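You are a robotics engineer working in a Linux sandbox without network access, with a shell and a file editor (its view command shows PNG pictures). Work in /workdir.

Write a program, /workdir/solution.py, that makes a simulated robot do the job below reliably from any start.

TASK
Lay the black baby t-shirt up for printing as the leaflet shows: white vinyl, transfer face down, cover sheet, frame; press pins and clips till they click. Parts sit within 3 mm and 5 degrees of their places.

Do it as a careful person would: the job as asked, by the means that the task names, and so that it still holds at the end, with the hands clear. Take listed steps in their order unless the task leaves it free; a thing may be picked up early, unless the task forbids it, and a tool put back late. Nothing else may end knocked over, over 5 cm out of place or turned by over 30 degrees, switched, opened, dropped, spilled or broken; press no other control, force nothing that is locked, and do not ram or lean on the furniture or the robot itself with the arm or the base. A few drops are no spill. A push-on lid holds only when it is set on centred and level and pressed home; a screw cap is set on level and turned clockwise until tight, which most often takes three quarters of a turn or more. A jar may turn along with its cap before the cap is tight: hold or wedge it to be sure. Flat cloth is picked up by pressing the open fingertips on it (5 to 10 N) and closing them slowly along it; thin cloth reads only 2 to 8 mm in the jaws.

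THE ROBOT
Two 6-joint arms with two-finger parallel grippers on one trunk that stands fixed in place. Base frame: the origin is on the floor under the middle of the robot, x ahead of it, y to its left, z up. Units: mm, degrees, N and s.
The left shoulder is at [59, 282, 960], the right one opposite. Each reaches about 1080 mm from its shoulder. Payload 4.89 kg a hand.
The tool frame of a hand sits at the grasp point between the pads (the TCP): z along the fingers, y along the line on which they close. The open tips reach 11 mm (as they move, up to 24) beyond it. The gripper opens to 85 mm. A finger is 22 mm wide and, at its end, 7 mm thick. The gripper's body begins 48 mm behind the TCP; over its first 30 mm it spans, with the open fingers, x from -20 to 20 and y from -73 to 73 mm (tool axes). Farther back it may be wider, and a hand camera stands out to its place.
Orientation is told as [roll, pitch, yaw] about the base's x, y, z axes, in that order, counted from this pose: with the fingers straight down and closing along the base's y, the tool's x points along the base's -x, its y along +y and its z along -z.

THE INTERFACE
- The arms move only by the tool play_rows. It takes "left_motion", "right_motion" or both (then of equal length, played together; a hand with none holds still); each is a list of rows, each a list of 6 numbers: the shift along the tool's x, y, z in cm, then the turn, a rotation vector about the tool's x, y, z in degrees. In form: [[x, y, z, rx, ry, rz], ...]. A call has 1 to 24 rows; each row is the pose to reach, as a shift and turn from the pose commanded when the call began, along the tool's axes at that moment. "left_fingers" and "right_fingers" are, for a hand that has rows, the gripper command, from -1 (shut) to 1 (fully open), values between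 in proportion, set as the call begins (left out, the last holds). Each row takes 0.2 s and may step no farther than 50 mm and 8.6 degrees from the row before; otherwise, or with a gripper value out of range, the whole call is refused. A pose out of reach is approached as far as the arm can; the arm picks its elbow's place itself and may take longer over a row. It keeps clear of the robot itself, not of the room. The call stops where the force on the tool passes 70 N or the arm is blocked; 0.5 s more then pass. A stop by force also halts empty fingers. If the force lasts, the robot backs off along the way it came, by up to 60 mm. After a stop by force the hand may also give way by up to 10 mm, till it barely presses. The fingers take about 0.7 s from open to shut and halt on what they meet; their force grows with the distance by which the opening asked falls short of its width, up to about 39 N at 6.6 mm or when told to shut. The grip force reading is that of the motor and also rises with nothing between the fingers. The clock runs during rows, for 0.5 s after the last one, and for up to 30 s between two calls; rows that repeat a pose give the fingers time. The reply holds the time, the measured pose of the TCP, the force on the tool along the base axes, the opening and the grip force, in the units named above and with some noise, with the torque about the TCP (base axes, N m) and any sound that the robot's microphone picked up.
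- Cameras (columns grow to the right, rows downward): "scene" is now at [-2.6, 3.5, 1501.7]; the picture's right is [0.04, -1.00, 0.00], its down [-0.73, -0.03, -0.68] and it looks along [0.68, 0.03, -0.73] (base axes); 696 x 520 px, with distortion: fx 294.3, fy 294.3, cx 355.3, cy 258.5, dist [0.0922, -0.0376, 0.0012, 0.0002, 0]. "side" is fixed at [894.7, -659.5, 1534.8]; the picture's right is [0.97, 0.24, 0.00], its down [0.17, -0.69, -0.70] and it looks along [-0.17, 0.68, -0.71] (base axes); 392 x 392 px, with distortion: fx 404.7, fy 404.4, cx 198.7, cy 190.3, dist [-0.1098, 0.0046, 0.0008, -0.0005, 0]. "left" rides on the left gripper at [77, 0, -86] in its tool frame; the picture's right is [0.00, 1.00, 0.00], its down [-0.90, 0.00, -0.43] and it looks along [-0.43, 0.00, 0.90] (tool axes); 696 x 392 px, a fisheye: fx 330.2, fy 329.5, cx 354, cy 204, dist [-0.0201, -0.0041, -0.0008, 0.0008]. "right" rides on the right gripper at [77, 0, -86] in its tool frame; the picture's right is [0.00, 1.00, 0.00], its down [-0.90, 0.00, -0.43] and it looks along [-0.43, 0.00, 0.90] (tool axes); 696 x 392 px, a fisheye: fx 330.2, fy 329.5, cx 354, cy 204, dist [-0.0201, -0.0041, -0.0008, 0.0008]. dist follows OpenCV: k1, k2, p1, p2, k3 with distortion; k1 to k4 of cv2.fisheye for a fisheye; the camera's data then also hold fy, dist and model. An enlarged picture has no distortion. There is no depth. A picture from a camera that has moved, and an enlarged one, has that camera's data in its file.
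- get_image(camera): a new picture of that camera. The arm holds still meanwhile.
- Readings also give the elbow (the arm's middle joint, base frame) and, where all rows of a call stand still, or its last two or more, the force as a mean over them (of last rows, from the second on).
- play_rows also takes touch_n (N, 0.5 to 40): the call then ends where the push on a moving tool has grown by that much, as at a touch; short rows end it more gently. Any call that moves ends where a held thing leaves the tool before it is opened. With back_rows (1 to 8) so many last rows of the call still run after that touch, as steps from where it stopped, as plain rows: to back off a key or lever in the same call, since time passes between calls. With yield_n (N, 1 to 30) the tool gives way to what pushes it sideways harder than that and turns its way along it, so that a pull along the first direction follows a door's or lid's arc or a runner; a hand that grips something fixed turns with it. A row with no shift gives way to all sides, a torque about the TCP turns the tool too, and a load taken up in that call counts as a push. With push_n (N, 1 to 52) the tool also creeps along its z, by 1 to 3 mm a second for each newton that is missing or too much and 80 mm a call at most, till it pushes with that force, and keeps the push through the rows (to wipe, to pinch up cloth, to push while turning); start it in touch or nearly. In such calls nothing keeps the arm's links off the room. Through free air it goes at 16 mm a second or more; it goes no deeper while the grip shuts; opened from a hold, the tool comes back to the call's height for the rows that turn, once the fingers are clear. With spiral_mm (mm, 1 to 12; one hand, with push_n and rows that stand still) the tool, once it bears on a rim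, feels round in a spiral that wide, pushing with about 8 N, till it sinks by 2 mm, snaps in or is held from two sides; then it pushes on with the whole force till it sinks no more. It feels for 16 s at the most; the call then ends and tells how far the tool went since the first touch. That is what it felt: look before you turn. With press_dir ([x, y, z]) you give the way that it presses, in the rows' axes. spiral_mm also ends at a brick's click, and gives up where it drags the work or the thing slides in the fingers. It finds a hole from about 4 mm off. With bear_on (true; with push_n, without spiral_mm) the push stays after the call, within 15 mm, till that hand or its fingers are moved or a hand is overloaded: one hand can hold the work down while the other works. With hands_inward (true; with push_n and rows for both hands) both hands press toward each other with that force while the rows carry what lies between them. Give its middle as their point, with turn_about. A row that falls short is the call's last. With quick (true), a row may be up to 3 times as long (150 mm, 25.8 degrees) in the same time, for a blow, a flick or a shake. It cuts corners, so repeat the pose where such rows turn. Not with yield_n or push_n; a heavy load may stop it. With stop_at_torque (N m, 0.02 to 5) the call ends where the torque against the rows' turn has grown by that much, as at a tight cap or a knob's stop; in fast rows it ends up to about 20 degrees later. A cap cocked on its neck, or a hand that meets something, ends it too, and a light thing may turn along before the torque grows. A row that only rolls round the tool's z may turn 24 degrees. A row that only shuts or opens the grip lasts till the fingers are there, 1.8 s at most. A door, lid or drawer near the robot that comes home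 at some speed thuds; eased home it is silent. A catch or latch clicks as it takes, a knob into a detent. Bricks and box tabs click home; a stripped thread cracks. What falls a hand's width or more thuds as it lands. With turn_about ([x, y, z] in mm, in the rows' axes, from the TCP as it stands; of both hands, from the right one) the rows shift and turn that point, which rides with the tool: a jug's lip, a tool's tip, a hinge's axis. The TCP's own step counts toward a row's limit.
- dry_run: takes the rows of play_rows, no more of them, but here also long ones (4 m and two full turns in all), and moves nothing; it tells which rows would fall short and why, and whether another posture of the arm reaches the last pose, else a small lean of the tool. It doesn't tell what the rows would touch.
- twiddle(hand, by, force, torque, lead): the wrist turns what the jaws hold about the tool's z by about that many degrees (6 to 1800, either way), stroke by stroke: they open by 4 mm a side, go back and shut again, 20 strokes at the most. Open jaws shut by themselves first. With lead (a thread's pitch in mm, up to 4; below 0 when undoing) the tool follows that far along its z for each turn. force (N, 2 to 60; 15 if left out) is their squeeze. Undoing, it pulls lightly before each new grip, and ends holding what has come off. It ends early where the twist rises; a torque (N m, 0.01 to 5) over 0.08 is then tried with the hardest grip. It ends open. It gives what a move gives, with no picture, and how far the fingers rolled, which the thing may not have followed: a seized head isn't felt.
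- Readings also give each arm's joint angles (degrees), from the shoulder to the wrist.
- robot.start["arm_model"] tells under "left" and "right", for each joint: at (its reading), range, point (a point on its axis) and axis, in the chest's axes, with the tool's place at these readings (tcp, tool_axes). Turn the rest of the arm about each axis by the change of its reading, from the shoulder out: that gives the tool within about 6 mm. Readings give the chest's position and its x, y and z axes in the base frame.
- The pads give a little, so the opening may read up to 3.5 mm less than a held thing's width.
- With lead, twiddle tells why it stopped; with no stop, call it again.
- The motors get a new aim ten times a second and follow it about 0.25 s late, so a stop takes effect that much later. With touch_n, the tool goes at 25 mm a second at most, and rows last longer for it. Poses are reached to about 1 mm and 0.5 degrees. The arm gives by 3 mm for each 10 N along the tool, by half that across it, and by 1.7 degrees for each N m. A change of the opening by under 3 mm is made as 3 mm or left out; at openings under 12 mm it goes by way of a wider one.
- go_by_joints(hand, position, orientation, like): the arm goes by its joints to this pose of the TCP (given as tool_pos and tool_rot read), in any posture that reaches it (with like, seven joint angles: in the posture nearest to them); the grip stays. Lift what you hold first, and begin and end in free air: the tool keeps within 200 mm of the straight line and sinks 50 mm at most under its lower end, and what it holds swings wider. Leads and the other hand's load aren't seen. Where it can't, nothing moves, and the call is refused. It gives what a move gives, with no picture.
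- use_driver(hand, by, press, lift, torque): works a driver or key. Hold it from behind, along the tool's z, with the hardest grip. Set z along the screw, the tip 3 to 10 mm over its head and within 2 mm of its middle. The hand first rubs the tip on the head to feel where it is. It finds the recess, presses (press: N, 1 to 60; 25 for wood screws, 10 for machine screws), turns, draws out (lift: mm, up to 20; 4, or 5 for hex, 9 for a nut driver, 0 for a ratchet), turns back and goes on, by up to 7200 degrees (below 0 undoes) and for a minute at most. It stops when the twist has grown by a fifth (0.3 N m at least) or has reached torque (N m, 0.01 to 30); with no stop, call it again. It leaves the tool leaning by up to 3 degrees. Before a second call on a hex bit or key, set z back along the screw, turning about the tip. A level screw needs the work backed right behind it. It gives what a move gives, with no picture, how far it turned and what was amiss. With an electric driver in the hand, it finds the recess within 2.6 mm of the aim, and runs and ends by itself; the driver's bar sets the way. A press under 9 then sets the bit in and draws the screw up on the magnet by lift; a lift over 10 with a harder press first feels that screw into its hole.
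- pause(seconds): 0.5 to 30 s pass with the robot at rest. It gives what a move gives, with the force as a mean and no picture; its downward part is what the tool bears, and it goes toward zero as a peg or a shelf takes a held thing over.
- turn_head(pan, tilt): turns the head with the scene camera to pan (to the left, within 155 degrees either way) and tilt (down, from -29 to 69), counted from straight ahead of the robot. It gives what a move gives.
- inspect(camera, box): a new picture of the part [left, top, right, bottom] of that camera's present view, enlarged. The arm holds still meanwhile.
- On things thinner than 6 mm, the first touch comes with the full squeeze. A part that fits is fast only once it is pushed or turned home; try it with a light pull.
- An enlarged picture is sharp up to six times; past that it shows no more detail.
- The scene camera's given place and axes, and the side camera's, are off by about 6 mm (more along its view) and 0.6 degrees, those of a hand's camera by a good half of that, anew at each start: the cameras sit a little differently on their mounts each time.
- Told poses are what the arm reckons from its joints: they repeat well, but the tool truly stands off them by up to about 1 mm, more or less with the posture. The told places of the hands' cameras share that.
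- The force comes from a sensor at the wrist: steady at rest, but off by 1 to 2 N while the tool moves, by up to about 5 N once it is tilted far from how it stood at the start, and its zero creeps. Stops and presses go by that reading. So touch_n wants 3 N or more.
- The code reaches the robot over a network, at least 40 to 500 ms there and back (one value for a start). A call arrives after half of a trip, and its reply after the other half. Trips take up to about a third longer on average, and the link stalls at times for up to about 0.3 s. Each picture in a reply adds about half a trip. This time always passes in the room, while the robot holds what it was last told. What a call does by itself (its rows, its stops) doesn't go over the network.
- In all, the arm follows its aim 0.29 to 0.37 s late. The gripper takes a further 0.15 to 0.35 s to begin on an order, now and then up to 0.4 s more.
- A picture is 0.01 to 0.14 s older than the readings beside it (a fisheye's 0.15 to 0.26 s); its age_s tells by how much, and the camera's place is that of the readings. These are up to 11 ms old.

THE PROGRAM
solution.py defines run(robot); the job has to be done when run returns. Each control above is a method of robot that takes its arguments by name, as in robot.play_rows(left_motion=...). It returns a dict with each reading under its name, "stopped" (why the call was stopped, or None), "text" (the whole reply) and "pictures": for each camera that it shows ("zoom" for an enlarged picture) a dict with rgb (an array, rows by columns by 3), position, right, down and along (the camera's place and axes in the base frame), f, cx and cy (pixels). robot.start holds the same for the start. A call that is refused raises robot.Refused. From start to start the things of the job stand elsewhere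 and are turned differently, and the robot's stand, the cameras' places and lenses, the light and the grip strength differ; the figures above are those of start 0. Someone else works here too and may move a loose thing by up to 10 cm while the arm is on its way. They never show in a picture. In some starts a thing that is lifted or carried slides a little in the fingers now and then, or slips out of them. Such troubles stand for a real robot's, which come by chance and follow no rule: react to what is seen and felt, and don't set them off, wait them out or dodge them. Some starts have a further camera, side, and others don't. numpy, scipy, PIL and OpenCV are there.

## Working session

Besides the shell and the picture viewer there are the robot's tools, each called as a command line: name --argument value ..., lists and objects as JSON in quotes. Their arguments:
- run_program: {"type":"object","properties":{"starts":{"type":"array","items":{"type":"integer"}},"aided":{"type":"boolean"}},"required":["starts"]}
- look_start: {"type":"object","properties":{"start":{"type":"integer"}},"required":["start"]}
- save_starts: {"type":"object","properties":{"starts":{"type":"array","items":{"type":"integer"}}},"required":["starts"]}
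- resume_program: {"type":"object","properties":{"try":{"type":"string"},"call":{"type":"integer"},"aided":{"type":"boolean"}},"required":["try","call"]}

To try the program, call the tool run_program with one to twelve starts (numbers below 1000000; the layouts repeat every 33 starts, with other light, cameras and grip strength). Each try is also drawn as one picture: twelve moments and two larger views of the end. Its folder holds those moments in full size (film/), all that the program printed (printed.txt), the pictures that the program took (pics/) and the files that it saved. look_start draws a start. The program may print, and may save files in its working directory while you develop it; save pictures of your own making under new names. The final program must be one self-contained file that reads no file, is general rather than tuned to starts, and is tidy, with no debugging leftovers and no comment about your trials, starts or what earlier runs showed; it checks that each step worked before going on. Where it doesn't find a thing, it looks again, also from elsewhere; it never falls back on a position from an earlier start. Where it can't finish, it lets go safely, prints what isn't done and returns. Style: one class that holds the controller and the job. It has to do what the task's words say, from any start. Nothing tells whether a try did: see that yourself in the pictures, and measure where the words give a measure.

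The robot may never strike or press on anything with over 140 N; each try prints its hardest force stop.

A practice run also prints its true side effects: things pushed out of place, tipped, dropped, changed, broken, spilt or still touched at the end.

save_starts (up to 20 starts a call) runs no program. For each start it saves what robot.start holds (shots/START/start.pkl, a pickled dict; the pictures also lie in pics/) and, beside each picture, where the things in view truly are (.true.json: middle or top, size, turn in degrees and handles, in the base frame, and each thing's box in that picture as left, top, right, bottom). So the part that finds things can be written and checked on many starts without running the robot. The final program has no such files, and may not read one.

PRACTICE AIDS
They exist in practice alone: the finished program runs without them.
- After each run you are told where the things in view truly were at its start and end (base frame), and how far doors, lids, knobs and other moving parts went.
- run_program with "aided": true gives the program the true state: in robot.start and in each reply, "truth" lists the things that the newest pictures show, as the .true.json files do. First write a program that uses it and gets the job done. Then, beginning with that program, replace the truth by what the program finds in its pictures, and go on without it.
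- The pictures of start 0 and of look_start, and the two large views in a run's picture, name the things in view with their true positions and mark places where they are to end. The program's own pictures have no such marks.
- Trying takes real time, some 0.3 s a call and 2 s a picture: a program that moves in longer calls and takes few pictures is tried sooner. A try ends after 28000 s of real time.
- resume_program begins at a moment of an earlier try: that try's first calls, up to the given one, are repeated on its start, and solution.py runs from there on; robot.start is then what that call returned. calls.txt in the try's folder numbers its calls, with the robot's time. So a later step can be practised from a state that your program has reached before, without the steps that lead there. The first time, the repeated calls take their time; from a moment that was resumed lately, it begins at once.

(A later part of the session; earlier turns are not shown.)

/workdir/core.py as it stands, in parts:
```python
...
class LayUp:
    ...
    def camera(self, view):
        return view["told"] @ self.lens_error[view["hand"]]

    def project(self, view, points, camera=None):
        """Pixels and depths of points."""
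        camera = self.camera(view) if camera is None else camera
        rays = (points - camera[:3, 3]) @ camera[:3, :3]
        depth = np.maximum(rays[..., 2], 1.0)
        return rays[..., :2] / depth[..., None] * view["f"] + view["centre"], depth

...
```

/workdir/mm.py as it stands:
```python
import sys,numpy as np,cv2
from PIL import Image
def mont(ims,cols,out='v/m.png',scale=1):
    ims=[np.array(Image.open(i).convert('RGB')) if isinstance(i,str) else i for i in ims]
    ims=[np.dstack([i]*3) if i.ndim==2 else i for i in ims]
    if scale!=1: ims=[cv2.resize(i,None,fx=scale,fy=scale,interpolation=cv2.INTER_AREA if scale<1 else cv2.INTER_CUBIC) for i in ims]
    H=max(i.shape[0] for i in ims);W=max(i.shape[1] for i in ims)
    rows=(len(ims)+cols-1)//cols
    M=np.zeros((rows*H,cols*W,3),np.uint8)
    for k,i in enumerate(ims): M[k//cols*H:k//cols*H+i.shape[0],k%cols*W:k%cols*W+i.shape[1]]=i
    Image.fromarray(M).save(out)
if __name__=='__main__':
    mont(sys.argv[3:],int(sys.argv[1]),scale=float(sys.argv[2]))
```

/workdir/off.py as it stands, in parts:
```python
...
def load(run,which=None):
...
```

```bash
cd /workdir && head -22 runs/023_start33/printed.txt | cut -c1-330; echo; grep "MOVE\|SETBACK" runs/023_start37/printed.txt | cut -c1-150 | awk 'NR%3==1 || NR>26'; grep "MOVE\|SETBACK" runs/023_start3[49]/printed.txt | cut -c26-170
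```

```text
[57 t=126] stock [] {'platen': [732.0, 50.0], 'pad': [729.0, 251.0], 'shirt': [976.0, 296.0], 'vinyl': [799.0, -183.0], 'transfer': [940.0, -172.0], 'cover': [626.0, -186.0], 'frame': [926.0, 63.0], 'clip 1': [608.0, -2.0], 'clip 2': [593.0, 102.0], 'clip 3': [772.0, -60.0], 'clip 4': [845.0, 104.0], 'pin 1': [623.0, 152.0], 'pi
[57 t=126] == c0 0
[62 t=144] MOVE pad shift left lean 0.0 w 26 out [0. 0. 0.] from [727. 234. 720.  -9.   0.] goal [722. 243. 720. -90.   0.]
[64 t=150] remeasure pad 0.92 [-0.09  0.36  0.34 -0.    0.   -0.07]
[64 t=150]    borne 0.75
[69 t=161] down False [ 0.64  0.37 -0.01] [-0.7  0.   0.3]
[70 t=162] width 23.5 9.8 [-0.2 -0.1  0.4]
[72 t=166] lifted 23.5 [ 0.1 -0.5 -1.5] [0.09, -0.01, -0.01]
[73 t=166]       true-model pad [  2.5   9.9 -41.1] tilt 30 0 yaw -8.0 -9
[73 t=166] hold 0.18 [-0.9   0.01 -1.11  1.28  0.62  0.58]
[73 t=166] SETBACK the pad is not in the fingers as it should be
[92 t=212] stock [] {'platen': [732.0, 50.0], 'pad': [734.0, 278.0], 'shirt': [977.0, 296.0], 'vinyl': [799.0, -182.0], 'transfer': [940.0, -172.0], 'cover': [626.0, -186.0], 'frame': [926.0, 63.0], 'clip 1': [608.0, -2.0], 'clip 2': [593.0, 102.0], 'clip 3': [772.0, -60.0], 'clip 4': [845.0, 104.0], 'pin 1': [623.0, 152.0], 'pi
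[92 t=212] == c1 0
[96 t=227] MOVE pad shift left lean -16.0 w 26 out [0. 0. 0.] from [731. 260. 720.  -8.   0.] goal [758. 291. 720. 150.   0.]
[98 t=234] remeasure pad 0.91 [-0.24  0.08  0.28 -0.    0.   -0.03]
[98 t=234]    borne 0.75
[100 t=241] down False [ 0.04  0.39 -0.17] [-0.4  0.1  0.2]
[101 t=242] width 23.5 10.4 [-0.8 -0.1  0.6]
[103 t=246] lifted 23.1 [-0.2  0.1 -1.5] [0.04, -0.05, -0.01]
[104 t=246]       true-model pad [  1.6  11.3 -40.3] tilt 30 0 yaw -8.0 -8
[104 t=246] hold 0.23 [-0.43 -0.    0.12 -0.4  -0.64  0.19]
[104 t=246] SETBACK the pad is not in the fingers as it should be

[56 t=124] MOVE pad drag left lean 0.0 w 0.0 out [ 6.95 39.39  0.  ] from [ 752.  167.  720. -176.    0.] goal [ 759.  206.  720. -176.    0.]
[93 t=215] MOVE pad drag left lean 0.0 w 0.0 out [ 6.95 39.39  0.  ] from [ 752.  167.  720. -175.    0.] goal [ 759.  207.  720. -175.    0.]
[126 t=294] MOVE pad drag left lean 0.0 w 0.0 out [ 6.95 39.39  0.  ] from [ 752.  167.  720. -175.    0.] goal [ 759.  206.  720. -175.    0.]
[159 t=374] MOVE pad drag left lean 0.0 w 0.0 out [ 6.95 39.39  0.  ] from [ 752.  167.  720. -175.    0.] goal [ 759.  207.  720. -175.    0.]
[197 t=459] MOVE pad drag left lean 0.0 w 0.0 out [ 6.95 39.39  0.  ] from [ 752.  167.  720. -175.    0.] goal [ 759.  207.  720. -175.    0.]
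[232 t=541] MOVE pad drag left lean 0.0 w 0.0 out [ 6.95 39.39  0.  ] from [ 752.  167.  720. -175.    0.] goal [ 759.  207.  720. -175.    0.]
[263 t=615] MOVE pad drag left lean 0.0 w 0.0 out [ 6.95 39.39  0.  ] from [ 752.  167.  720. -175.    0.] goal [ 759.  207.  720. -175.    0.]
[299 t=697] MOVE pad drag left lean 0.0 w 0.0 out [ 6.95 39.39  0.  ] from [ 752.  167.  720. -175.    0.] goal [ 759.  207.  720. -175.    0.]
[335 t=778] MOVE pad drag left lean 0.0 w 0.0 out [ 6.95 39.39  0.  ] from [ 752.  167.  720. -175.    0.] goal [ 759.  207.  720. -175.    0.]
[360 t=833] MOVE pad drag left lean 0.0 w 0.0 out [ 6.95 39.39  0.  ] from [ 752.  167.  720. -175.    0.] goal [ 759.  207.  720. -175.    0.]
[362 t=841] SETBACK the pad is not where it was
[383 t=895] MOVE pad lay right lean 0.0 w 3.0 out [0. 0. 0.] from [ 780.  226.  720. -175.    0.] goal [733. -49. 742. -90.   0.]
[409 t=944] MOVE pin 2 lay right lean 40.0 w 8.0 out [0. 0. 0.] from [ 651.  119.  728. -124.   95.] goal [ 733. -122.  731.   90.    0.]
[440 t=1003] MOVE pin 1 shift left lean -0.0 w 13.0 out [0. 0. 0.] from [618. -79. 728.  49.  95.] goal [591. -72. 728.  90.  95.]
[459 t=1046] MOVE pin 1 lay right lean 45.0 w 8.0 out [0. 0. 0.] from [593. -70. 728.  90.  95.] goal [732.  24. 731.  45.   0.]
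[502 t=1124] MOVE shirt drag left lean -36.0 w 0.0 out [-54.38 -25.36   0.  ] from [952. 150. 720.   6.   0.] goal [897. 125. 720.   6.   0.]
[514 t=1149] MOVE shirt shift left lean 0.0 w 36 out [0. 0. 0.] from [899. 124. 720.   3.   0.] goal [830. 168. 720. 105.   0.]
[522 t=1170] SETBACK the shirt is not in the fingers as it should be
[543 t=1222] MOVE shirt drag left lean -12.0 w 0.0 out [-21.21 -21.21   0.  ] from [897. 144. 720.   3.   0.] goal [875. 123. 720.   3.   0.]
[554 t=1242] MOVE shirt shift left lean -0.0 w 36 out [0. 0. 0.] from [876. 123. 720.   3.   0.] goal [830. 168. 720. 105.   0.]
[564 t=1264] SETBACK the shirt is not in the fingers as it should be
[585 t=1316] MOVE shirt shift left lean -16.0 w 36 out [0. 0. 0.] from [876. 140. 720.   4.   0.] goal [830. 168. 720. 105.   0.]
txt:[78 t=189] MOVE pad lay right lean 16.0 w 3.0 out [0. 0. 0.] from [707. 149. 720. -92.   0.] goal [ 732. -100.  742.  -90.    0.]
txt:[106 t=256] MOVE pin 1 lay right lean 40.0 w 8.0 out [0. 0. 0.] from [877.  60. 728. 146.  95.] goal [ 732. -173.  731.   90.    0.]
txt:[139 t=328] MOVE pin 2 drag left lean -0.0 w 0.0 out [-23.72 -76.4    0.  ] from [ 657.  -38.  728. -107.   95.] goal [ 634. -115.  728. -107
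txt:[171 t=412] MOVE pin 2 drag left lean 0.0 w 0.0 out [-24.77 -76.07   0.  ] from [ 658.  -44.  728. -108.   95.] goal [ 633. -120.  728. -108.
txt:[203 t=495] MOVE pin 2 drag left lean -0.0 w 0.0 out [-23.6  -76.44   0.  ] from [ 657.  -47.  728. -107.   95.] goal [ 634. -123.  728. -107
txt:[234 t=576] MOVE pin 2 drag left lean 0.0 w 0.0 out [-21.34 -77.1    0.  ] from [ 658.  -51.  728. -106.   95.] goal [ 636. -128.  728. -106.
txt:[268 t=662] MOVE pin 2 drag left lean 0.0 w 0.0 out [-20.29 -77.38   0.  ] from [ 659.  -54.  728. -105.   95.] goal [ 639. -131.  728. -105.
txt:[300 t=746] MOVE pin 2 drag left lean 0.0 w 0.0 out [ -31.12 -121.07    0.  ] from [ 658.  -60.  728. -104.   95.] goal [ 636. -147.  728. -1
txt:[332 t=831] MOVE pin 2 drag left lean 0.0 w 0.0 out [ -30.43 -121.24    0.  ] from [ 658.  -64.  728. -104.   95.] goal [ 636. -151.  728. -1
txt:[366 t=917] SETBACK no way was found to take the pin 2
txt:[385 t=972] MOVE pin 2 drag left lean -0.0 w 0.0 out [ -20.81 -123.25    0.  ] from [ 658.  -65.  728. -100.   95.] goal [ 643. -153.  728. -
txt:[417 t=1055] MOVE pin 2 drag left lean 0.0 w 0.0 out [ -24.55 -117.46    0.  ] from [ 659.  -71.  728. -102.   95.] goal [ 641. -159.  728. -
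txt:[448 t=1140] SETBACK no way was found to take the pin 2
txt:[467 t=1197] SETBACK no way was found to take the pin 2
txt:[486 t=1252] SETBACK no way was found to take the pin 2
txt:[505 t=1308] SETBACK no way was found to take the pin 2
txt:[58 t=138] MOVE pad lay right lean 16.0 w 3.0 out [0. 0. 0.] from [733. 122. 721. -86.   0.] goal [733. -99. 743. -90.   0.]
txt:[85 t=194] MOVE pin 1 drag left lean -0.0 w 0.0 out [-66.82  34.06   0.  ] from [758.   5. 729. 153.  95.] goal [691.  39. 729. 153.  95.]
txt:[93 t=221] SETBACK the fingertips did not land on the pin 1
txt:[132 t=329] MOVE pin 1 shift left lean -0.0 w 47.0 out [0. 0. 0.] from [655. -84. 729.  99.  95.] goal [ 591. -150.  729.  -90.   95.]
txt:[155 t=384] MOVE pin 1 lay right lean 45.0 w 8.0 out [0. 0. 0.] from [ 584. -151.  729.  -84.   95.] goal [ 733. -172.  732.   90.    0.]
txt:[202 t=477] SETBACK the pin 2 could not be measured
txt:[221 t=531] MOVE pin 2 shift right lean 20.0 w 13.0 out [0. 0. 0.] from [717.  26. 729. -20.  95.] goal [736.  65. 729. 150.  95.]
txt:[241 t=573] MOVE pin 2 lay right lean -35.0 w 8.0 out [0. 0. 0.] from [737.  66. 729. 146.  95.] goal [733. -26. 732. 105.   0.]
txt:[272 t=638] MOVE shirt drag right lean 36.0 w 0.0 out [-199.24   17.43    0.  ] from [937. 120. 721. -94.   0.] goal [847. 128. 721. -94.   0
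txt:[291 t=694] MOVE shirt drag left lean -0.0 w 0.0 out [-109.58    9.59    0.  ] from [847. 127. 721. -94.   0.] goal [758. 135. 721. -94.   0.
txt:[304 t=721] MOVE shirt lay right lean 32.0 w 3.0 out [0. 0. 0.] from [762. 135. 721. -94.   0.] goal [733. -99. 751. -90.   0.]
txt:[327 t=773] MOVE vinyl lay right lean 0.0 w 1.2 out [0. 0. 0.] from [ 790. -314.  721.  -90.    0.] goal [733. -99. 763. -90.   0.]
txt:[348 t=812] MOVE transfer lay right lean -0.0 w 1.2 out [0. 0. 0.] from [ 934. -309.  721.  -98.    0.] goal [733. -99. 764. -90.   0.]
txt:[370 t=853] MOVE cover lay right lean 0.0 w 1.2 out [0. 0. 0.] from [ 652. -327.  721.  -94.    0.] goal [733. -99. 765. -90.   0.]
txt:[395 t=900] MOVE frame lay right lean 0.0 w 3.0 out [0. 0. 0.] from [900. -97. 722.  88.   0.] goal [733. -99. 766.  90.   0.]
txt:[417 t=948] MOVE clip 2 lay left lean 0.0 w 16.0 out [0. 0. 0.] from [611. -92. 721.   0.   0.] goal [690.  -7. 770. -30.   0.]
txt:[448 t=1014] MOVE clip 3 lay left lean -0.0 w 16.0 out [0. 0. 0.] from [614. -28. 721.   0.   0.] goal [776.  -7. 770. -45.   0.]
txt:[486 t=1098] MOVE clip 4 lay right lean -10.0 w 16.0 out [0. 0. 0.] from [632. 193. 721.  -0.   0.] goal [ 690. -191.  770.  -30.    0.]
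txt:[519 t=1163] MOVE clip 1 lay right lean 0.0 w 16.0 out [0. 0. 0.] from [ 648. -178.  721.    0.    0.] goal [ 776. -191.  770.  -30.    0.]
```

```bash
cd /workdir && cat > t7.py <<'E'
from off import *
import sys
ims=[]
def crop(J,v,c,h=40,size=256):
    px=J.project(v,np.array([c]))[0][0]; k=size/(2*h)/(v['f']/np.linalg.norm(J.camera(v)[:3,3]-c))
    return cv2.warpAffine(v['rgb'],np.array([[k,0,size/2-k*px[0]],[0,k,size/2-k*px[1]]]),(size,size),flags=cv2.INTER_CUBIC)
for r,c,lo,hi,n in (('023_start36',(798,226,726),141,222,10),('023_start39',(738,16,726),185,225,5),('023_start40',(686,28,726),140,175,5)):
    J,V=load(r,lambda v:False)
    S=[v for v in V if lo<v['n']<hi and ('locate' in v['tag'] or 'remeasure' in v['tag']) and 'survey' not in v['tag']]
    S=S[:n-1]+S[-1:]
    ims+=[crop(J,v,np.array(c,float)) for v in S]; print(r,[(v['n'],v['hand'],v['tag'][-2]) for v in S])
mont(ims,5)
E
python3 t7.py
```

```text
023_start36 [(146, 'left', 'look'), (148, 'left', 'look'), (150, 'left', 'look'), (170, 'left', 'look'), (172, 'left', 'look'), (174, 'left', 'look'), (194, 'left', 'look'), (196, 'left', 'look'), (198, 'left', 'look'), (220, 'left', 'remeasure')]
023_start39 [(197, 'right', 'look'), (200, 'right', 'look'), (202, 'right', 'look'), (221, 'right', 'look'), (223, 'right', 'remeasure')]
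023_start40 [(145, 'right', 'look'), (150, 'left', 'remeasure'), (168, 'right', 'look'), (173, 'left', 'remeasure'), (173, 'left', 'remeasure')]
```

View /workdir/v/m.png

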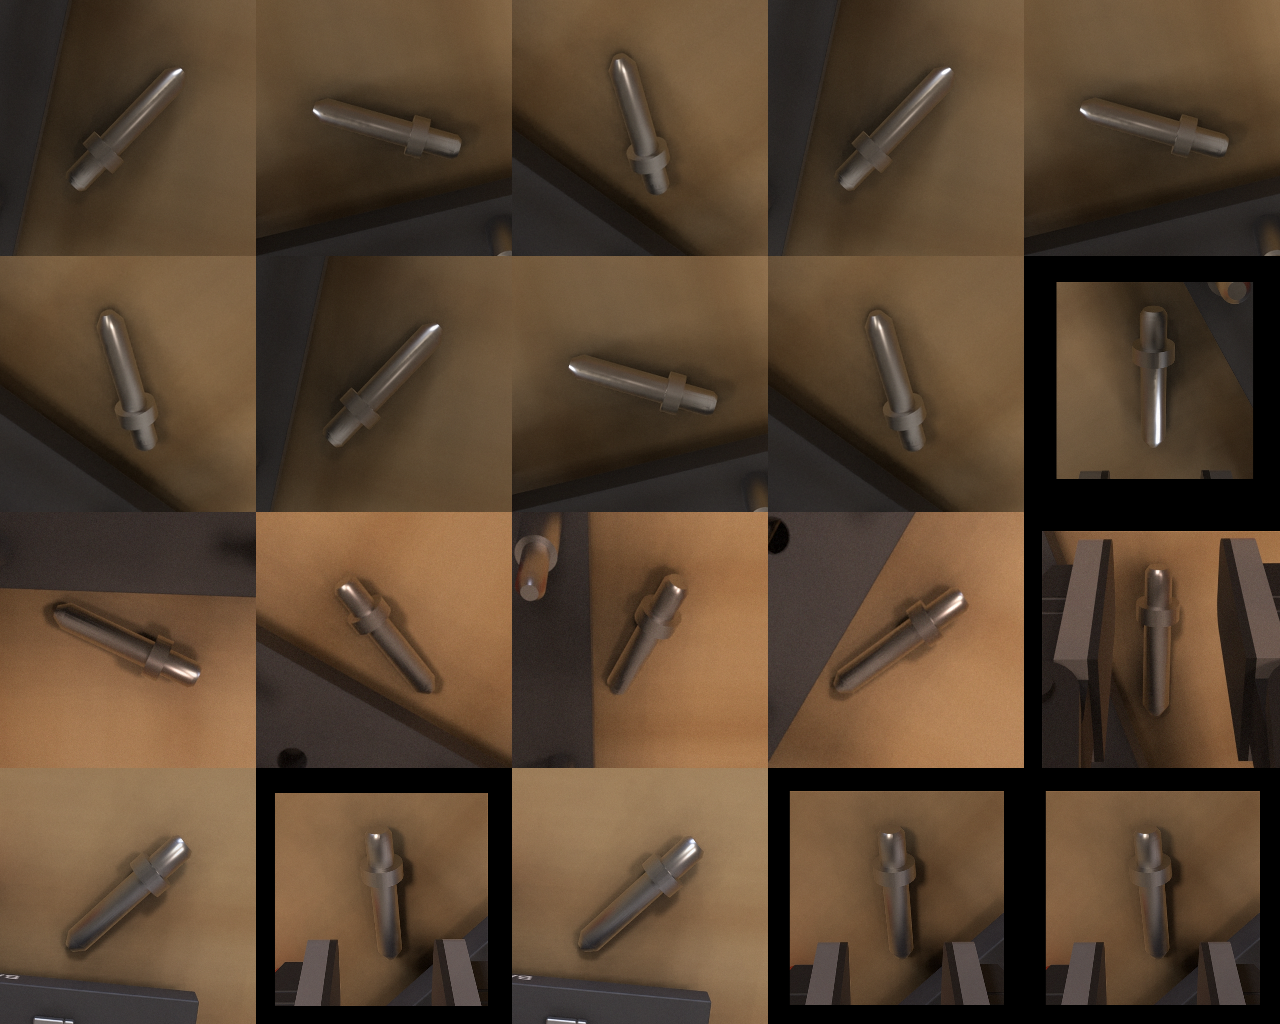

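```bash
cd /workdir; wc -l src/*; cat build.sh d3.py devlib.py ck.py off.py; cat src/00_head.py src/10_math.py src/20_body.py
```

```text
  103 src/00_head.py
   76 src/10_math.py
  173 src/20_body.py
  145 src/30_move.py
  299 src/40_see.py
  146 src/50_find.py
  167 src/55_spot.py
  311 src/60_plan.py
  309 src/70_skills.py
 1729 total
#!/bin/bash
# usage: build.sh [dev tail]
cd /workdir; cat src/[0-8]*.py > core.py
if [ -n "$1" ]; then cat core.py devlib.py $1 > solution.py; else cat core.py src/9*.py > solution.py; fi
python3 -m py_compile solution.py
def run(robot):
    J=Dev(robot)
    try:
        if CK: J.restore(CK)
        else: J.find_workplace(); J.restock()
        J.lay_up()
        for h in J.HANDS: J.park(h)
    except Exception as e:
        J.say(traceback.format_exc()); print('ERR',repr(e))
    finally:
        J.dump(); print('laid',len(J.laid),'cpu',round(time.process_time()),'wall',round(time.time()-J.t0))

import pickle, time, traceback
np.set_printoptions(suppress=True, precision=2, linewidth=250)
CK=None
class Dev(LayUp):
    def __init__(self, robot):
        if 'left' not in robot.start.get('pictures',{}) or 'right' not in robot.start['pictures']:
            robot.start['pictures']={h:dict(f=330.2,cx=354,cy=204) for h in self.HANDS}
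        super().__init__(robot); self.cks={}; self.log=[]; self.truth=[]; self.ncall=0; self.t0=time.time()
        plain=robot.inspect
        def inspect(**k):
            r=plain(**k); self.truth=r.get('truth') or []; return r
        robot.inspect=inspect
    def say(self,*a): print(f"[{self.ncall} t={self.state['time']:.0f}]",*a,flush=True,file=open('log.txt','a'))
    def note(self, r):
        self.ncall+=1
        known=('time','left_','right_','chest','head pan','left joints','right joints','hardest press')
        extra=[l for l in r['text'].split('\n') if not l.startswith(known) and 'changed by as much as was asked' not in l]
        super().note(r)
        if extra: self.say('   >>',' | '.join(extra)[:300], self.state['left_width'], self.state['right_width'])
        return r
    def enlarged(self, camera, box):
        keep={}
        def grab(rgb): keep['rgb']=rgb; return LayUp.tones(rgb)
        self.tones=grab
        v=super().enlarged(camera, box); self.ncall+=1
        v['n']=self.ncall; v['jpg']=cv2.imencode('.png',keep['rgb'])[1]
        self.log.append({**{k:x for k,x in v.items() if k not in('tones','fingers')},'tag':[f.name for f in traceback.extract_stack()][-6:-1],'things':dict(self.things),'laid':list(self.laid),'held':{k:(tuple(x) if k=='hold' else x) for k,x in self.held.items()} if self.held else None,
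            'tool':None if camera=='scene' else self.tool(camera),'opening':None if camera=='scene' else self.opening(camera),'lens_error':dict(self.lens_error),'truth':self.truth})
        return v
    def dump(self):
        pickle.dump(dict(views=self.log,lens_error=self.lens_error,platen=self.platen,table=self.table,wood=self.wood,things=self.things,laid=self.laid,cks=self.cks),open('log.pkl','wb'))
    def centre(self,name,pose):
        k=self.kind(name)
        if k in self.ROUND: return self.middle(name,pose)
        o={'pad':24.5,'shirt':28.5,'frame':0}.get(k,-10)
        return self.apply(pose,(0,o,max(t[5] for t in self.FLAT[k]['tabs'])/2))
    def spy(self,name=None):
        pose=self.things[name] if name else self.tool(self.held['hand'])@self.held['pose']
        name=name or self.held['name']; c=self.centre(name,pose)
        ts=[t for t in self.truth if self.NM.get(t['name'])==self.kind(name)]
        if ts:
            t=min(ts,key=lambda t:np.linalg.norm(t['centre']-c))
            self.say('      true-model',name,(t['centre']-c).round(1),'tilt',t['tilt'],round(self.tilt_of(pose)),'yaw',t['yaw'],round(self.yaw_of(pose)))
    def show(self,T): return np.r_[T[:3,3],self.yaw_of(T),self.tilt_of(T)].round()
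    NM={'silicone pad':'pad','black baby t-shirt':'shirt','white vinyl sheet':'vinyl','sunrise transfer card':'transfer','brown cover sheet':'cover','hold-down frame':'frame','pin block':'block','register pin':'pin','push clip':'clip'}
    KEYS=('lenses','lens_error','wood','platen','things','laid')
    def checkpoint(self,tag):
        import copy
        tag=f'c{len(self.cks)}'
        self.cks[tag]=(self.state['time'],copy.deepcopy({k:getattr(self,k) for k in self.KEYS})); self.say('==',tag,len(self.laid))
    def restore(self,blob):
        import base64
        for k,v in pickle.loads(base64.b64decode(blob)).items(): setattr(self,k,v)
        self.set_platen(self.things['platen'])
# usage: ck.py run tag  -> appends CK to solution.py, prints the call number
import sys,pickle,base64,re
run,tag=sys.argv[1:3]; t,st=pickle.load(open(f'runs/{run}/log.pkl','rb'))['cks'][tag]
open('solution.py','a').write(f"\nCK={base64.b64encode(pickle.dumps(st))!r}\n")
print(t); L=open(f'runs/{run}/calls.txt').read().split('\n')
for l in L:
    m=re.findall(r'[\d.]+',l)
    if len(m)>1 and abs(float(m[1])-t)<1.5: print(l[:100])
from core import *
import pickle
from mm import mont
class Fake:
    def __init__(s,start): s.start=start
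def job(s=0): return LayUp(Fake(pickle.load(open(f'shots/{s}/start.pkl','rb'))))
def oldview(l,opening=85):
    P=l['pic']; told=np.eye(4); told[:3,:3]=Rotation.from_matrix(np.array([P['right'],P['down'],P['along']]).T).as_matrix(); told[:3,3]=P['position']
    T=np.eye(4); T[:3,3],T[:3,:3]=l['pose']
    return dict(hand=l['h'],told=told,f=P['f'],centre=np.array([P['cx'],P['cy']]),tones=LayUp.tones(P['rgb']),tool=T,opening=opening,rgb=P['rgb'])
def draw(J,v,name,pose,window=1.5,screens=(),crop=True,size=600,gain=True):
    own,px,n,st=J.trace(v,name,pose,window,screens); at,d=J.project(v,J.apply(pose,own))
    e=np.sum((at-px)*n,1)*d/v['f']
    im=v['rgb']; lo=np.zeros(2); k=1.
    if crop and len(at):
        c=(at.min(0)+at.max(0))/2; h=np.ptp(at,axis=0).max()/2*1.15+4; lo=c-h; k=size/(2*h)
        im=cv2.warpAffine(im,np.array([[k,0,-k*lo[0]],[0,k,-k*lo[1]]]),(size,size),flags=cv2.INTER_CUBIC)
    if gain: im=np.clip(255*(im/max(np.percentile(im,97),1)*.9)**.8,0,255).astype(np.uint8)
    im=np.ascontiguousarray(im)
    for a,ee,s in zip((at-lo)*k,e,st): cv2.circle(im,tuple((a*16).astype(int)),14,(0,255,0) if abs(ee)<.5 and s>.3 else (255,0,255),-1,cv2.LINE_AA,4)
    return im
np.set_printoptions(suppress=True,precision=2,linewidth=150)
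def load(run,which=None):
    L=pickle.load(open(f'runs/{run}/log.pkl','rb')); J=job(0)
    J.lens_error.update(L['lens_error']); J.platen=L['platen']; J.wood=L['wood']; J.things=dict(L['things']); J.laid=L['laid']
    if L['table'] is not None: J.set_table(L['table'])
    for v in L['views']:
        if 'jpg' in v: v['rgb']=cv2.imdecode(v.pop('jpg'),1)
        if which is not None and not which(v): continue
        v['tones']=LayUp.tones(v['rgb'])
        v['fingers']=np.zeros(v['rgb'].shape[:2],np.uint8) if v['tool'] is None else J.finger_mask(v,v['tool'],v['opening'])
    return J,L['views']
def sceneview(s):
    P=pickle.load(open(f'shots/{s}/start.pkl','rb'))['pictures']['scene']
    K=np.array([[P['f'],0,P['cx']],[0,P['f'],P['cy']],[0,0,1]]); rgb=cv2.undistort(P['rgb'],K,np.array(P['dist']))
    told=np.eye(4); told[:3,:3]=Rotation.from_matrix(np.array([P['right'],P['down'],P['along']]).T).as_matrix(); told[:3,3]=P['position']
    return dict(hand='scene',told=told,f=P['f'],centre=np.array([P['cx'],P['cy']]),tones=LayUp.tones(rgb),fingers=np.zeros(rgb.shape[:2],np.uint8),rgb=rgb)
def show(T): return np.r_[T[:3,3],LayUp.yaw_of(T),LayUp.tilt_of(T)]
def rgbplan(J,views,middle,half,step,screens=()):
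    vs=[dict(v,tones=v['rgb'].astype(np.float32),wood=np.zeros(3)) for v in views]
    g,t,s=J.plan_view(vs,middle,half,step,screens); return g,np.clip(t,0,255).astype(np.uint8)
def truth(s):
    import json,glob
    out=[]
    for f in glob.glob(f'shots/{s}/**/*.true.json',recursive=True):
        d=json.load(open(f)); d=d if isinstance(d,list) else d.get('things',d)
        for t in d:
            if not any(t['name']==o['name'] and t.get('centre')==o.get('centre') for o in out): out.append(t)
    return out
"""Lay a baby t-shirt up on its printing platen, step by step as the leaflet shows.

Lengths are in mm and angles in degrees; a pose is a 4 x 4 matrix. The platen's own frame lies on
its top face midway between the two pin holes, with y toward the collar end. Each flat part's frame
lies on its underside, so that it coincides with the platen's in plan once the part is laid.
"""
import collections
import functools
import itertools
import re

import cv2
import numpy as np
from scipy.spatial import cKDTree
from scipy.spatial.transform import Rotation


class LayUp:
    """Controller and job."""

    # ---- The robot.
    HANDS = ("left", "right")
    SIDE = {"left": 1, "right": -1}
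    DOWN = np.diag([-1.0, 1.0, -1.0, 1.0])
    LENS = np.array([[0, -0.9026, -0.4305, 77], [1, 0, 0, 0], [0, -0.4305, 0.9026, -86], [0, 0, 0, 1]])
    SHOULDER = (60.0, 420.0, 960.0)
    UPPER_ARM, FOREARM, WRIST_ASIDE, WRIST_AHEAD, WRIST_TO_TCP = 425.0, 392.0, 134.0, 100.0, 242.0
    STRETCH_LIMIT, ROLL_LIMIT = 811.0, 168.0

    # ---- The workplace: boxes (x0, x1, y0, y1, z0, z1) about the middle of the work table's top.
    TABLE_HEIGHT = 720.0
    TABLE_FROM_PLATEN = (0.0, 108.0, 0.0, 90.0)
    TABLE_HALF = (300.0, 349.0)
    CUPBOARD = [(-305, 320, 347, 1100, 147, 186), (-295, 320, 358, 1100, -720, 150)]
    NEIGHBOURS = [(5, 135, 385, 500, 180, 214), (165, 260, 405, 535, 180, 410),
                  (-85, 320, -1100, -349, -30, 22), (-20, 230, -620, -408, 20, 140),
                  (305, 400, -1100, 1100, -720, 900)]
    LEAFLET = dict(foot=166.0, y=(-322.0, 102.0), lean=20.0, length=310.0)

    # ---- The platen and the parts.
    PLATEN_HEIGHT = 22.0
    PLATEN = (-102, 102, -70, 106)
    PIN_HOLES = ((-73.0, 0.0), (73.0, 0.0))
    POSTS = ((-92.0, -43.0), (92.0, -43.0), (-92.0, 43.0), (92.0, 43.0))
    POST_TOP, PIN_TOP = 36.0, 36.0
    PIN_LENGTH, PIN_STUB = 47.0, 11.0
    CLIP_RADIUS, CLIP_HEIGHT = 8.0, 18.0
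    # plates: (x0, x1, y0, y1); holes: (x, y, r); tabs: (x, y, turn, width, gauge, top); seat: over the platen.
    FLAT = {
        "pad": dict(plates=((-62, 62, -57, 93), (26, 52, 93, 106)), thick=4.0, holes=(),
                    tabs=((39, 104.5, 0, 26, 3.0, 23.5),), seat=0.0),
        "shirt": dict(plates=((-62, 62, -56.5, 93.5), (-84, 84, -15.5, 15.5), (-18, 18, 93.5, 114)), thick=2.5,
                      holes=((-73, 0, 4.5), (73, 0, 4.5)), tabs=((0, 112.5, 0, 36, 3.0, 30),), seat=7.5),
        "vinyl": dict(plates=((-83, 83, -48, 48), (-59, -31, -68, -48)), thick=0.8,
                      holes=((-73, 0, 4.6), (73, 0, 4.6)), tabs=((-45, -67.4, 0, 28, 1.2, 19),), seat=20.0),
        "transfer": dict(plates=((-83, 83, -48, 48), (-14, 14, -68, -48)), thick=0.8,
                         holes=((-73, 0, 4.6), (73, 0, 4.6)), tabs=((0, -67.4, 0, 28, 1.2, 19),), seat=21.0),
        "cover": dict(plates=((-83, 83, -48, 48), (31, 59, -68, -48)), thick=0.8,
                      holes=((-73, 0, 4.6), (73, 0, 4.6)), tabs=((45, -67.4, 0, 28, 1.2, 19),), seat=22.0),
        "frame": dict(plates=((-101, -80, -52, 52), (80, 101, -52, 52), (-80, 80, -52, -36), (-80, 80, 36, 52)),
                      thick=2.0, holes=tuple((x, y, 3.4) for x, y in POSTS),
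                      tabs=((-99.5, 0, 90, 30, 3.0, 23), (99.5, 0, 90, 30, 3.0, 23)), seat=23.0),
    }
    CLOTH = (-56, 56, -50, 79, 0, 12)
    PARTS = ("pad", "pin 1", "pin 2", "shirt", "vinyl", "transfer", "cover", "frame",
             "clip 1", "clip 2", "clip 3", "clip 4")
    # Round parts, as (height, radius) from the lower end.
    ROUND = {"pin": ((0, 4), (11, 4), (11, 6.5), (16, 6.5), (16, 4), (43.5, 4), (47, 1.7)),
             "clip": ((0, 8), (16.3, 8), (18, 6.4))}
    PIN_PATCHES = ((-1, (-29, 29, -9, 9)), (0, (-25, 25, -6, 6)), (1, (-23, 23, -3.5, 3.5)))
    BLOCK, BLOCK_HOLES = (-40, 40, -18, 18, 0, 14), ((-22.0, 0, 4.7), (22.0, 0, 4.7))
    CLIP_SEAT = 27.0
    HOVER, DRAG_STEP = 50.0, 90.0
    SEARCH = ((0, 0), (1.3, 0), (-1.3, 0), (0, 1.3), (0, -1.3), (2, 2), (-2, 2), (-2, -2), (2, -2))
    # A hold: the tool's pose in the thing's frame, the opening to come with and the width held.
    Hold = collections.namedtuple("Hold", "cost hand grip opening width")
    # A move: "lay" a part in its place, "shift" it on the table or "drag" it; out clears the platen first.
    Move = collections.namedtuple("Move", "how hold goal out")
    # Tones are log(red / green), log(blue / green) and log brightness; COLOURS are less the table's.
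    WOOD = (0.25, -0.42, 4.8)
    COLOURS = {"table": (0.0, 0.0, 0.0), "shade": (0.02, 0.0, -0.5), "red": (0.72, -0.04, -0.45),
               "shirt": (-0.17, 0.33, -1.25), "platen": (-0.18, 0.35, -0.5), "vinyl": (-0.33, 0.42, 0.15),
               "transfer": (-0.16, 0.29, 0.42), "cover": (0.23, -0.2, -0.48), "frame": (-0.68, 0.8, -0.6)}

    class Setback(Exception):
        """A step went wrong and may be tried again."""

    def __init__(self, robot):
        self.robot = robot
        self.state = dict(robot.start)
        self.lenses = {hand: {key: robot.start["pictures"][hand][key] for key in ("f", "cx", "cy")}
                       for hand in self.HANDS}
        self.lens_error = {hand: np.eye(4) for hand in (*self.HANDS, "scene")}
        self.wood = {}
        self.platen = {}
        self.table = None
        self.furniture = None
        self.things = {}
        self.laid = []
        self.held = None
        self.heard = ""
        self.dbg = []

    # ------------------------------------------------------------------ poses

    @staticmethod
    def pose(shift=(0, 0, 0), turn=(0, 0, 0)):
        """The pose with this position and rotation vector."""
        result = np.eye(4)
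        result[:3, :3] = cv2.Rodrigues(np.radians(np.asarray(turn, float)))[0]
        result[:3, 3] = shift
        return result

    @classmethod
    def level(cls, x, y, z, yaw=0.0):
        return cls.pose((x, y, z), (0, 0, yaw))

    @staticmethod
    def apply(pose, points):
        return np.asarray(points, float) @ pose[:3, :3].T + pose[:3, 3]

    @staticmethod
    def shifted(pose, shift):
        """The pose moved along the base axes."""
        result = pose.copy()
        result[:3, 3] += shift
        return result

    @classmethod
    def raised(cls, pose, height):
        return cls.shifted(pose, (0, 0, height))

    @staticmethod
    def twist(pose):
        """Position and rotation vector of a pose, as six numbers."""
        return np.r_[pose[:3, 3], Rotation.from_matrix(pose[:3, :3]).as_rotvec(degrees=True)]

    @staticmethod
    def yaw_of(pose):
        return np.degrees(np.arctan2(pose[1, 0] - pose[0, 1], pose[0, 0] + pose[1, 1]))

    @staticmethod
    def tilt_of(pose):
        return np.degrees(np.arccos(np.clip(pose[2, 2], -1, 1)))

    @classmethod
    def tool_pose(cls, tips, yaw, lean=0.0, roll=0.0, opening=0.0):
        """The tool pose with the fingertips at a point; lean > 0 lifts the camera's side."""
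        result = cls.level(*tips, yaw) @ cls.pose(turn=(roll, lean, 0)) @ cls.DOWN
        return result @ cls.pose((0, 0, -cls.tip_reach(opening)))

    @staticmethod
    def tip_reach(opening):
        """How far the fingertips stand beyond the TCP."""
        return np.sqrt(57.5 ** 2 - (opening / 2 - 5.7) ** 2) - 33.0

    @classmethod
    def blend(cls, start, end, long_way=False, step=12.0):
        """Poses from start (left out) to end; the yaw and the lean within it change evenly."""
        parts = []
        for pose in (start, end):
            upright = pose @ cls.DOWN
            yaw = cls.yaw_of(upright)
            parts.append((yaw, cls.twist(cls.level(0, 0, 0, -yaw) @ upright)[3:]))
        (yaw, lean), (end_yaw, end_lean) = parts
        turn = (end_yaw - yaw + 180) % 360 - 180
        if long_way:
            turn -= 360 * np.sign(turn)
        shift = end[:3, 3] - start[:3, 3]
        angle = abs(turn) + np.linalg.norm(end_lean - lean)
        count = int(max(1, np.ceil(np.linalg.norm(shift) / step), np.ceil(angle * 3 / step)))
        share = np.arange(1, count + 1)[:, None] / count
        turns = (Rotation.from_rotvec((yaw + turn * share) * [0, 0, 1], degrees=True)
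                 * Rotation.from_rotvec(lean + (end_lean - lean) * share, degrees=True))
        poses = np.tile(np.eye(4), (count, 1, 1))
        poses[:, :3, :3] = turns.as_matrix() @ cls.DOWN[:3, :3]
        poses[:, :3, 3] = start[:3, 3] + shift * share
        return poses

    # ------------------------------------------------------------------ the robot's body and the room

    def arm(self, hand, poses):
        """The arm's posture at tool poses: its spare stretch, its wrist's roll and bend, and its joints' places."""
        side = self.SIDE[hand]
        base = np.multiply(self.SHOULDER, (1, side, 1))
        along = poses[:, :3, 2]
        wrist = poses[:, :3, 3] - self.WRIST_TO_TCP * along
        to_wrist = wrist - base
        spread = np.maximum(np.hypot(to_wrist[:, 0], to_wrist[:, 1]), self.WRIST_ASIDE)
        pan = np.arctan2(to_wrist[:, 1], to_wrist[:, 0]) + side * np.arcsin(self.WRIST_ASIDE / spread)
        out = np.stack([np.cos(pan), np.sin(pan), 0 * pan], 1)
        across = np.cross([0, 0, 1.0], out)
        ahead = np.cross(along, across)
        bend = np.linalg.norm(ahead, axis=1)
        ahead /= np.maximum(bend, 1e-9)[:, None]
        knuckle = wrist - self.WRIST_AHEAD * ahead
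        far, high = np.sum((knuckle - base) * out, 1), knuckle[:, 2] - base[2]
        stretch = np.hypot(far, high)
        cosine = (self.UPPER_ARM ** 2 + stretch ** 2 - self.FOREARM ** 2) / (2 * self.UPPER_ARM * stretch)
        rise = np.arctan2(high, far) + np.arccos(np.clip(cosine, -1, 1))
        elbow = base + self.UPPER_ARM * (np.cos(rise)[:, None] * out + np.sin(rise)[:, None] * [0, 0, 1])
        roll = np.degrees(np.arctan2(-np.sum(poses[:, :3, 1] * ahead, 1), -np.sum(poses[:, :3, 0] * ahead, 1)))
        return self.STRETCH_LIMIT - stretch, roll, bend, (base, elbow, knuckle, wrist, -side * across)

    def links(self, hand, poses):
        """Balls (x, y, z, r) along the arm's links at tool poses."""
        base, elbow, knuckle, wrist, inward = self.arm(hand, poses)[3]
        along = poses[:, :3, 2]
        links = [((base + elbow) / 2 + 138 * inward, elbow + 138 * inward, 3, 58),
                 (elbow + 138 * inward, elbow - 10 * inward, 3, 62),
                 (elbow + 7 * inward, knuckle - 127 * inward, 11, 62),
                 (knuckle - 147 * inward, knuckle - 90 * inward, 3, 62),
                 (knuckle - 90 * inward, knuckle, 3, 50),
                 (knuckle, wrist + 0.1 * (wrist - knuckle), 4, 48),
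                 (wrist - 20 * along, wrist + 90 * along, 5, 45)]
        return np.stack([np.c_[a + (b - a) * share, np.full(len(a), radius)]
                         for a, b, count, radius in links for share in np.linspace(0, 1, count)], 1)

    def reach(self, hand, poses):
        """Spare stretch at each pose; below 0 where the arm can't take it."""
        spare, roll, bend, _ = self.arm(hand, np.asarray(poses))
        return np.where((np.abs(roll) > self.ROLL_LIMIT) | (bend < 0.4) | (spare > 560), -100.0, spare)

    @classmethod
    @functools.cache
    def gripper(cls, opening):
        """Balls (x, y, z, r) that fill the gripper, in the tool frame."""
        half, tip = opening / 2, cls.tip_reach(opening)
        crank = np.array([57 + 5 * opening / 85, -65 - 24 * opening / 85])
        balls = []
        for s in (-1, 1):
            balls += [(x, s * (half + y), tip - 1, 1) for x in (-10, 0, 10) for y in (1, 6.5)]
            balls += [(x, s * (half + 3.8), tip - z, 3.8) for x in (-7.4, 0, 7.4) for z in range(4, 38, 5)]
            balls += [(x, s * (half + 8), tip - z, 4.5) for x in (-4, 4) for z in range(11, 40, 7)]
            balls += [(x, s * (half + y), tip - z, 8) for x in (-7, 7) for y, z in ((8, 44), (17, 48))]
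            for share in np.linspace(0, 1, 5):
                y, z = np.array([half + 25.5, tip - 51]) * (1 - share) + crank * share
                balls += [(x, s * y, z, 8.5) for x in (-8, 8)]
                y, z = np.array([half + 7.5, tip - 54]) * (1 - share) + np.array([13, -72]) * share
                balls += [(x, s * y, z, 7.5) for x in (-12.5, 0, 12.5)]
            balls += [(0, s * 20, -72, 23), (0, s * 45, -78, 12)]
        balls += [(0, 0, z, 39) for z in (-98, -116, -134)]
        balls += [(81, 0, -94, 22), (58, 0, -108, 9)]
        balls += [(-40, y, z, 15) for y in (-6, 6) for z in (-80, -98)]
        return np.array(balls, float)

    @staticmethod
    def solids(pose, boxes, rounding=0.0):
        """Rows of (turn 9, middle 3, half size 3, rounding in plan) for boxes given in a pose's frame."""
        boxes = np.asarray(boxes, float).reshape(-1, 3, 2)
        middles = boxes.mean(2) @ pose[:3, :3].T + pose[:3, 3]
        turns = np.tile(pose[:3, :3].ravel(), (len(boxes), 1))
        return np.c_[turns, middles, np.ptp(boxes, axis=2) / 2, np.full(len(boxes), rounding)]

    @classmethod
    def rod(cls, pose, x, y, radius, bottom, top):
        return cls.solids(pose, [(x - radius, x + radius, y - radius, y + radius, bottom, top)], radius)

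    @staticmethod
    def gaps(balls, solids):
        """Distance from each ball (any leading shape) to the nearest solid."""
        flat = balls.reshape(-1, 4)
        nearest = np.full(len(flat), 200.0)
        low, high = flat[:, :3].min(0) - 100, flat[:, :3].max(0) + 100
        for row in solids:
            turn, middle, half, rounding = row[:9].reshape(3, 3), row[9:12], row[12:15], row[15]
            extent = np.abs(turn) @ half
            if np.any(middle + extent < low) or np.any(middle - extent > high):
                continue
            q = np.abs((flat[:, :3] - middle) @ turn) - half
            qx, qy = q[:, 0] + rounding, q[:, 1] + rounding
            plan = np.hypot(np.maximum(qx, 0), np.maximum(qy, 0)) + np.minimum(np.maximum(qx, qy), 0) - rounding
            gap = np.hypot(np.maximum(plan, 0), np.maximum(q[:, 2], 0)) + np.minimum(np.maximum(plan, q[:, 2]), 0)
            nearest = np.minimum(nearest, gap - flat[:, 3])
        return nearest.reshape(balls.shape[:-1])

    @staticmethod
    def carried(poses, balls):
        """Balls given in the tool frame, at each of the poses."""
        points = np.einsum("nij,kj->nki", poses[:, :3, :3], balls[:, :3]) + poses[:, None, :3, 3]
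        return np.dstack([points, np.tile(balls[:, 3], (len(poses), 1))])

    def set_table(self, table):
        """Places the furniture round the work table."""
        self.table = table
        leaf = self.LEAFLET
        foot = table @ self.pose((leaf["foot"], 0, 0), (0, leaf["lean"], 0))
        self.furniture = np.vstack([self.solids(table, self.CUPBOARD + self.NEIGHBOURS),
                                    self.solids(foot, [(0, 150, *leaf["y"], 0, leaf["length"])])])

    @staticmethod
    def kind(name):
        return name.split()[0]

    def shape(self, name, pose):
        """The solids of one thing. A pin's or clip's frame has z along it, from its lower end."""
        kind = self.kind(name)
        if kind == "pin":
            return np.vstack([self.rod(pose, 0, 0, 4, 0, self.PIN_LENGTH),
                              self.rod(pose, 0, 0, 6.5, self.PIN_STUB, self.PIN_STUB + 5)])
        if kind == "clip":
            return self.rod(pose, 0, 0, self.CLIP_RADIUS, 0, self.CLIP_HEIGHT)
        if kind == "block":
            return self.solids(pose, [self.BLOCK])
        if kind == "platen":
            return np.vstack([self.solids(pose, [(*self.PLATEN, -self.PLATEN_HEIGHT, 0)])]
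                             + [self.rod(pose, x, y, 4.5, 0, self.POST_TOP) for x, y in self.POSTS])
        part = self.FLAT[kind]
        rows = [self.solids(pose, [(*plate, 0, part["thick"]) for plate in part["plates"]]
                            + [self.CLOTH] * (kind == "shirt"))]
        for x, y, turn, width, gauge, top in part["tabs"]:
            rows.append(self.solids(pose @ self.level(x, y, 0, turn),
                                    [(-width / 2, width / 2, -gauge / 2, gauge / 2, 0, top)]))
        return np.vstack(rows)

    def clutter(self, *without):
        """The solids of everything on the table but the named things."""
        rows = [self.shape(name, pose) for name, pose in self.things.items() if name not in without]
        return np.vstack(rows + [np.zeros((0, 16))])

    def filling(self, name, step=10.0):
        """Small balls over the faces of a thing, in its own frame."""
        balls = []
        for row in self.shape(name, np.eye(4)):
            half, rounding = row[12:15], row[15]
            inner = half - [rounding, rounding, min(rounding, half[2])]
            grid = np.meshgrid(*[np.linspace(-h, h, int(np.ceil(2 * h / step)) + 1) for h in inner])
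            points = np.stack(grid, -1).reshape(-1, 3) @ row[:9].reshape(3, 3).T + row[9:12]
            balls.append(np.c_[points, np.full(len(points), rounding)])
        return np.vstack(balls)

    def room(self, hand, poses, opening, clutter=None, load=None):
        """Least gap at each pose between arm, gripper or load and the room; below 0 if out of reach."""
        poses = np.asarray(poses)
        result = np.where(self.reach(hand, poses) < 0, -100.0, 100.0)
        able = result > 0
        if self.furniture is None or not able.any():
            return result
        hand_balls = self.gripper(opening)
        balls = self.carried(poses[able], hand_balls if load is None else np.vstack([hand_balls, load]))
        links = self.links(hand, poses[able])
        top = self.table[2, 3]
        bulky = np.flatnonzero(hand_balls[:, 3] > 5)
        least = [self.gaps(balls, self.furniture).min(1) - 2,
                 self.gaps(links, self.furniture).min(1) - 6,
                 (links[..., 2] - links[..., 3]).min(1) - top - 70,
                 (balls[:, bulky, 2] - balls[:, bulky, 3]).min(1) - top - 4]
        if clutter is not None:
            least.append(self.gaps(balls, clutter).min(1))
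        result[able] = np.min(least, axis=0)
        return result
```

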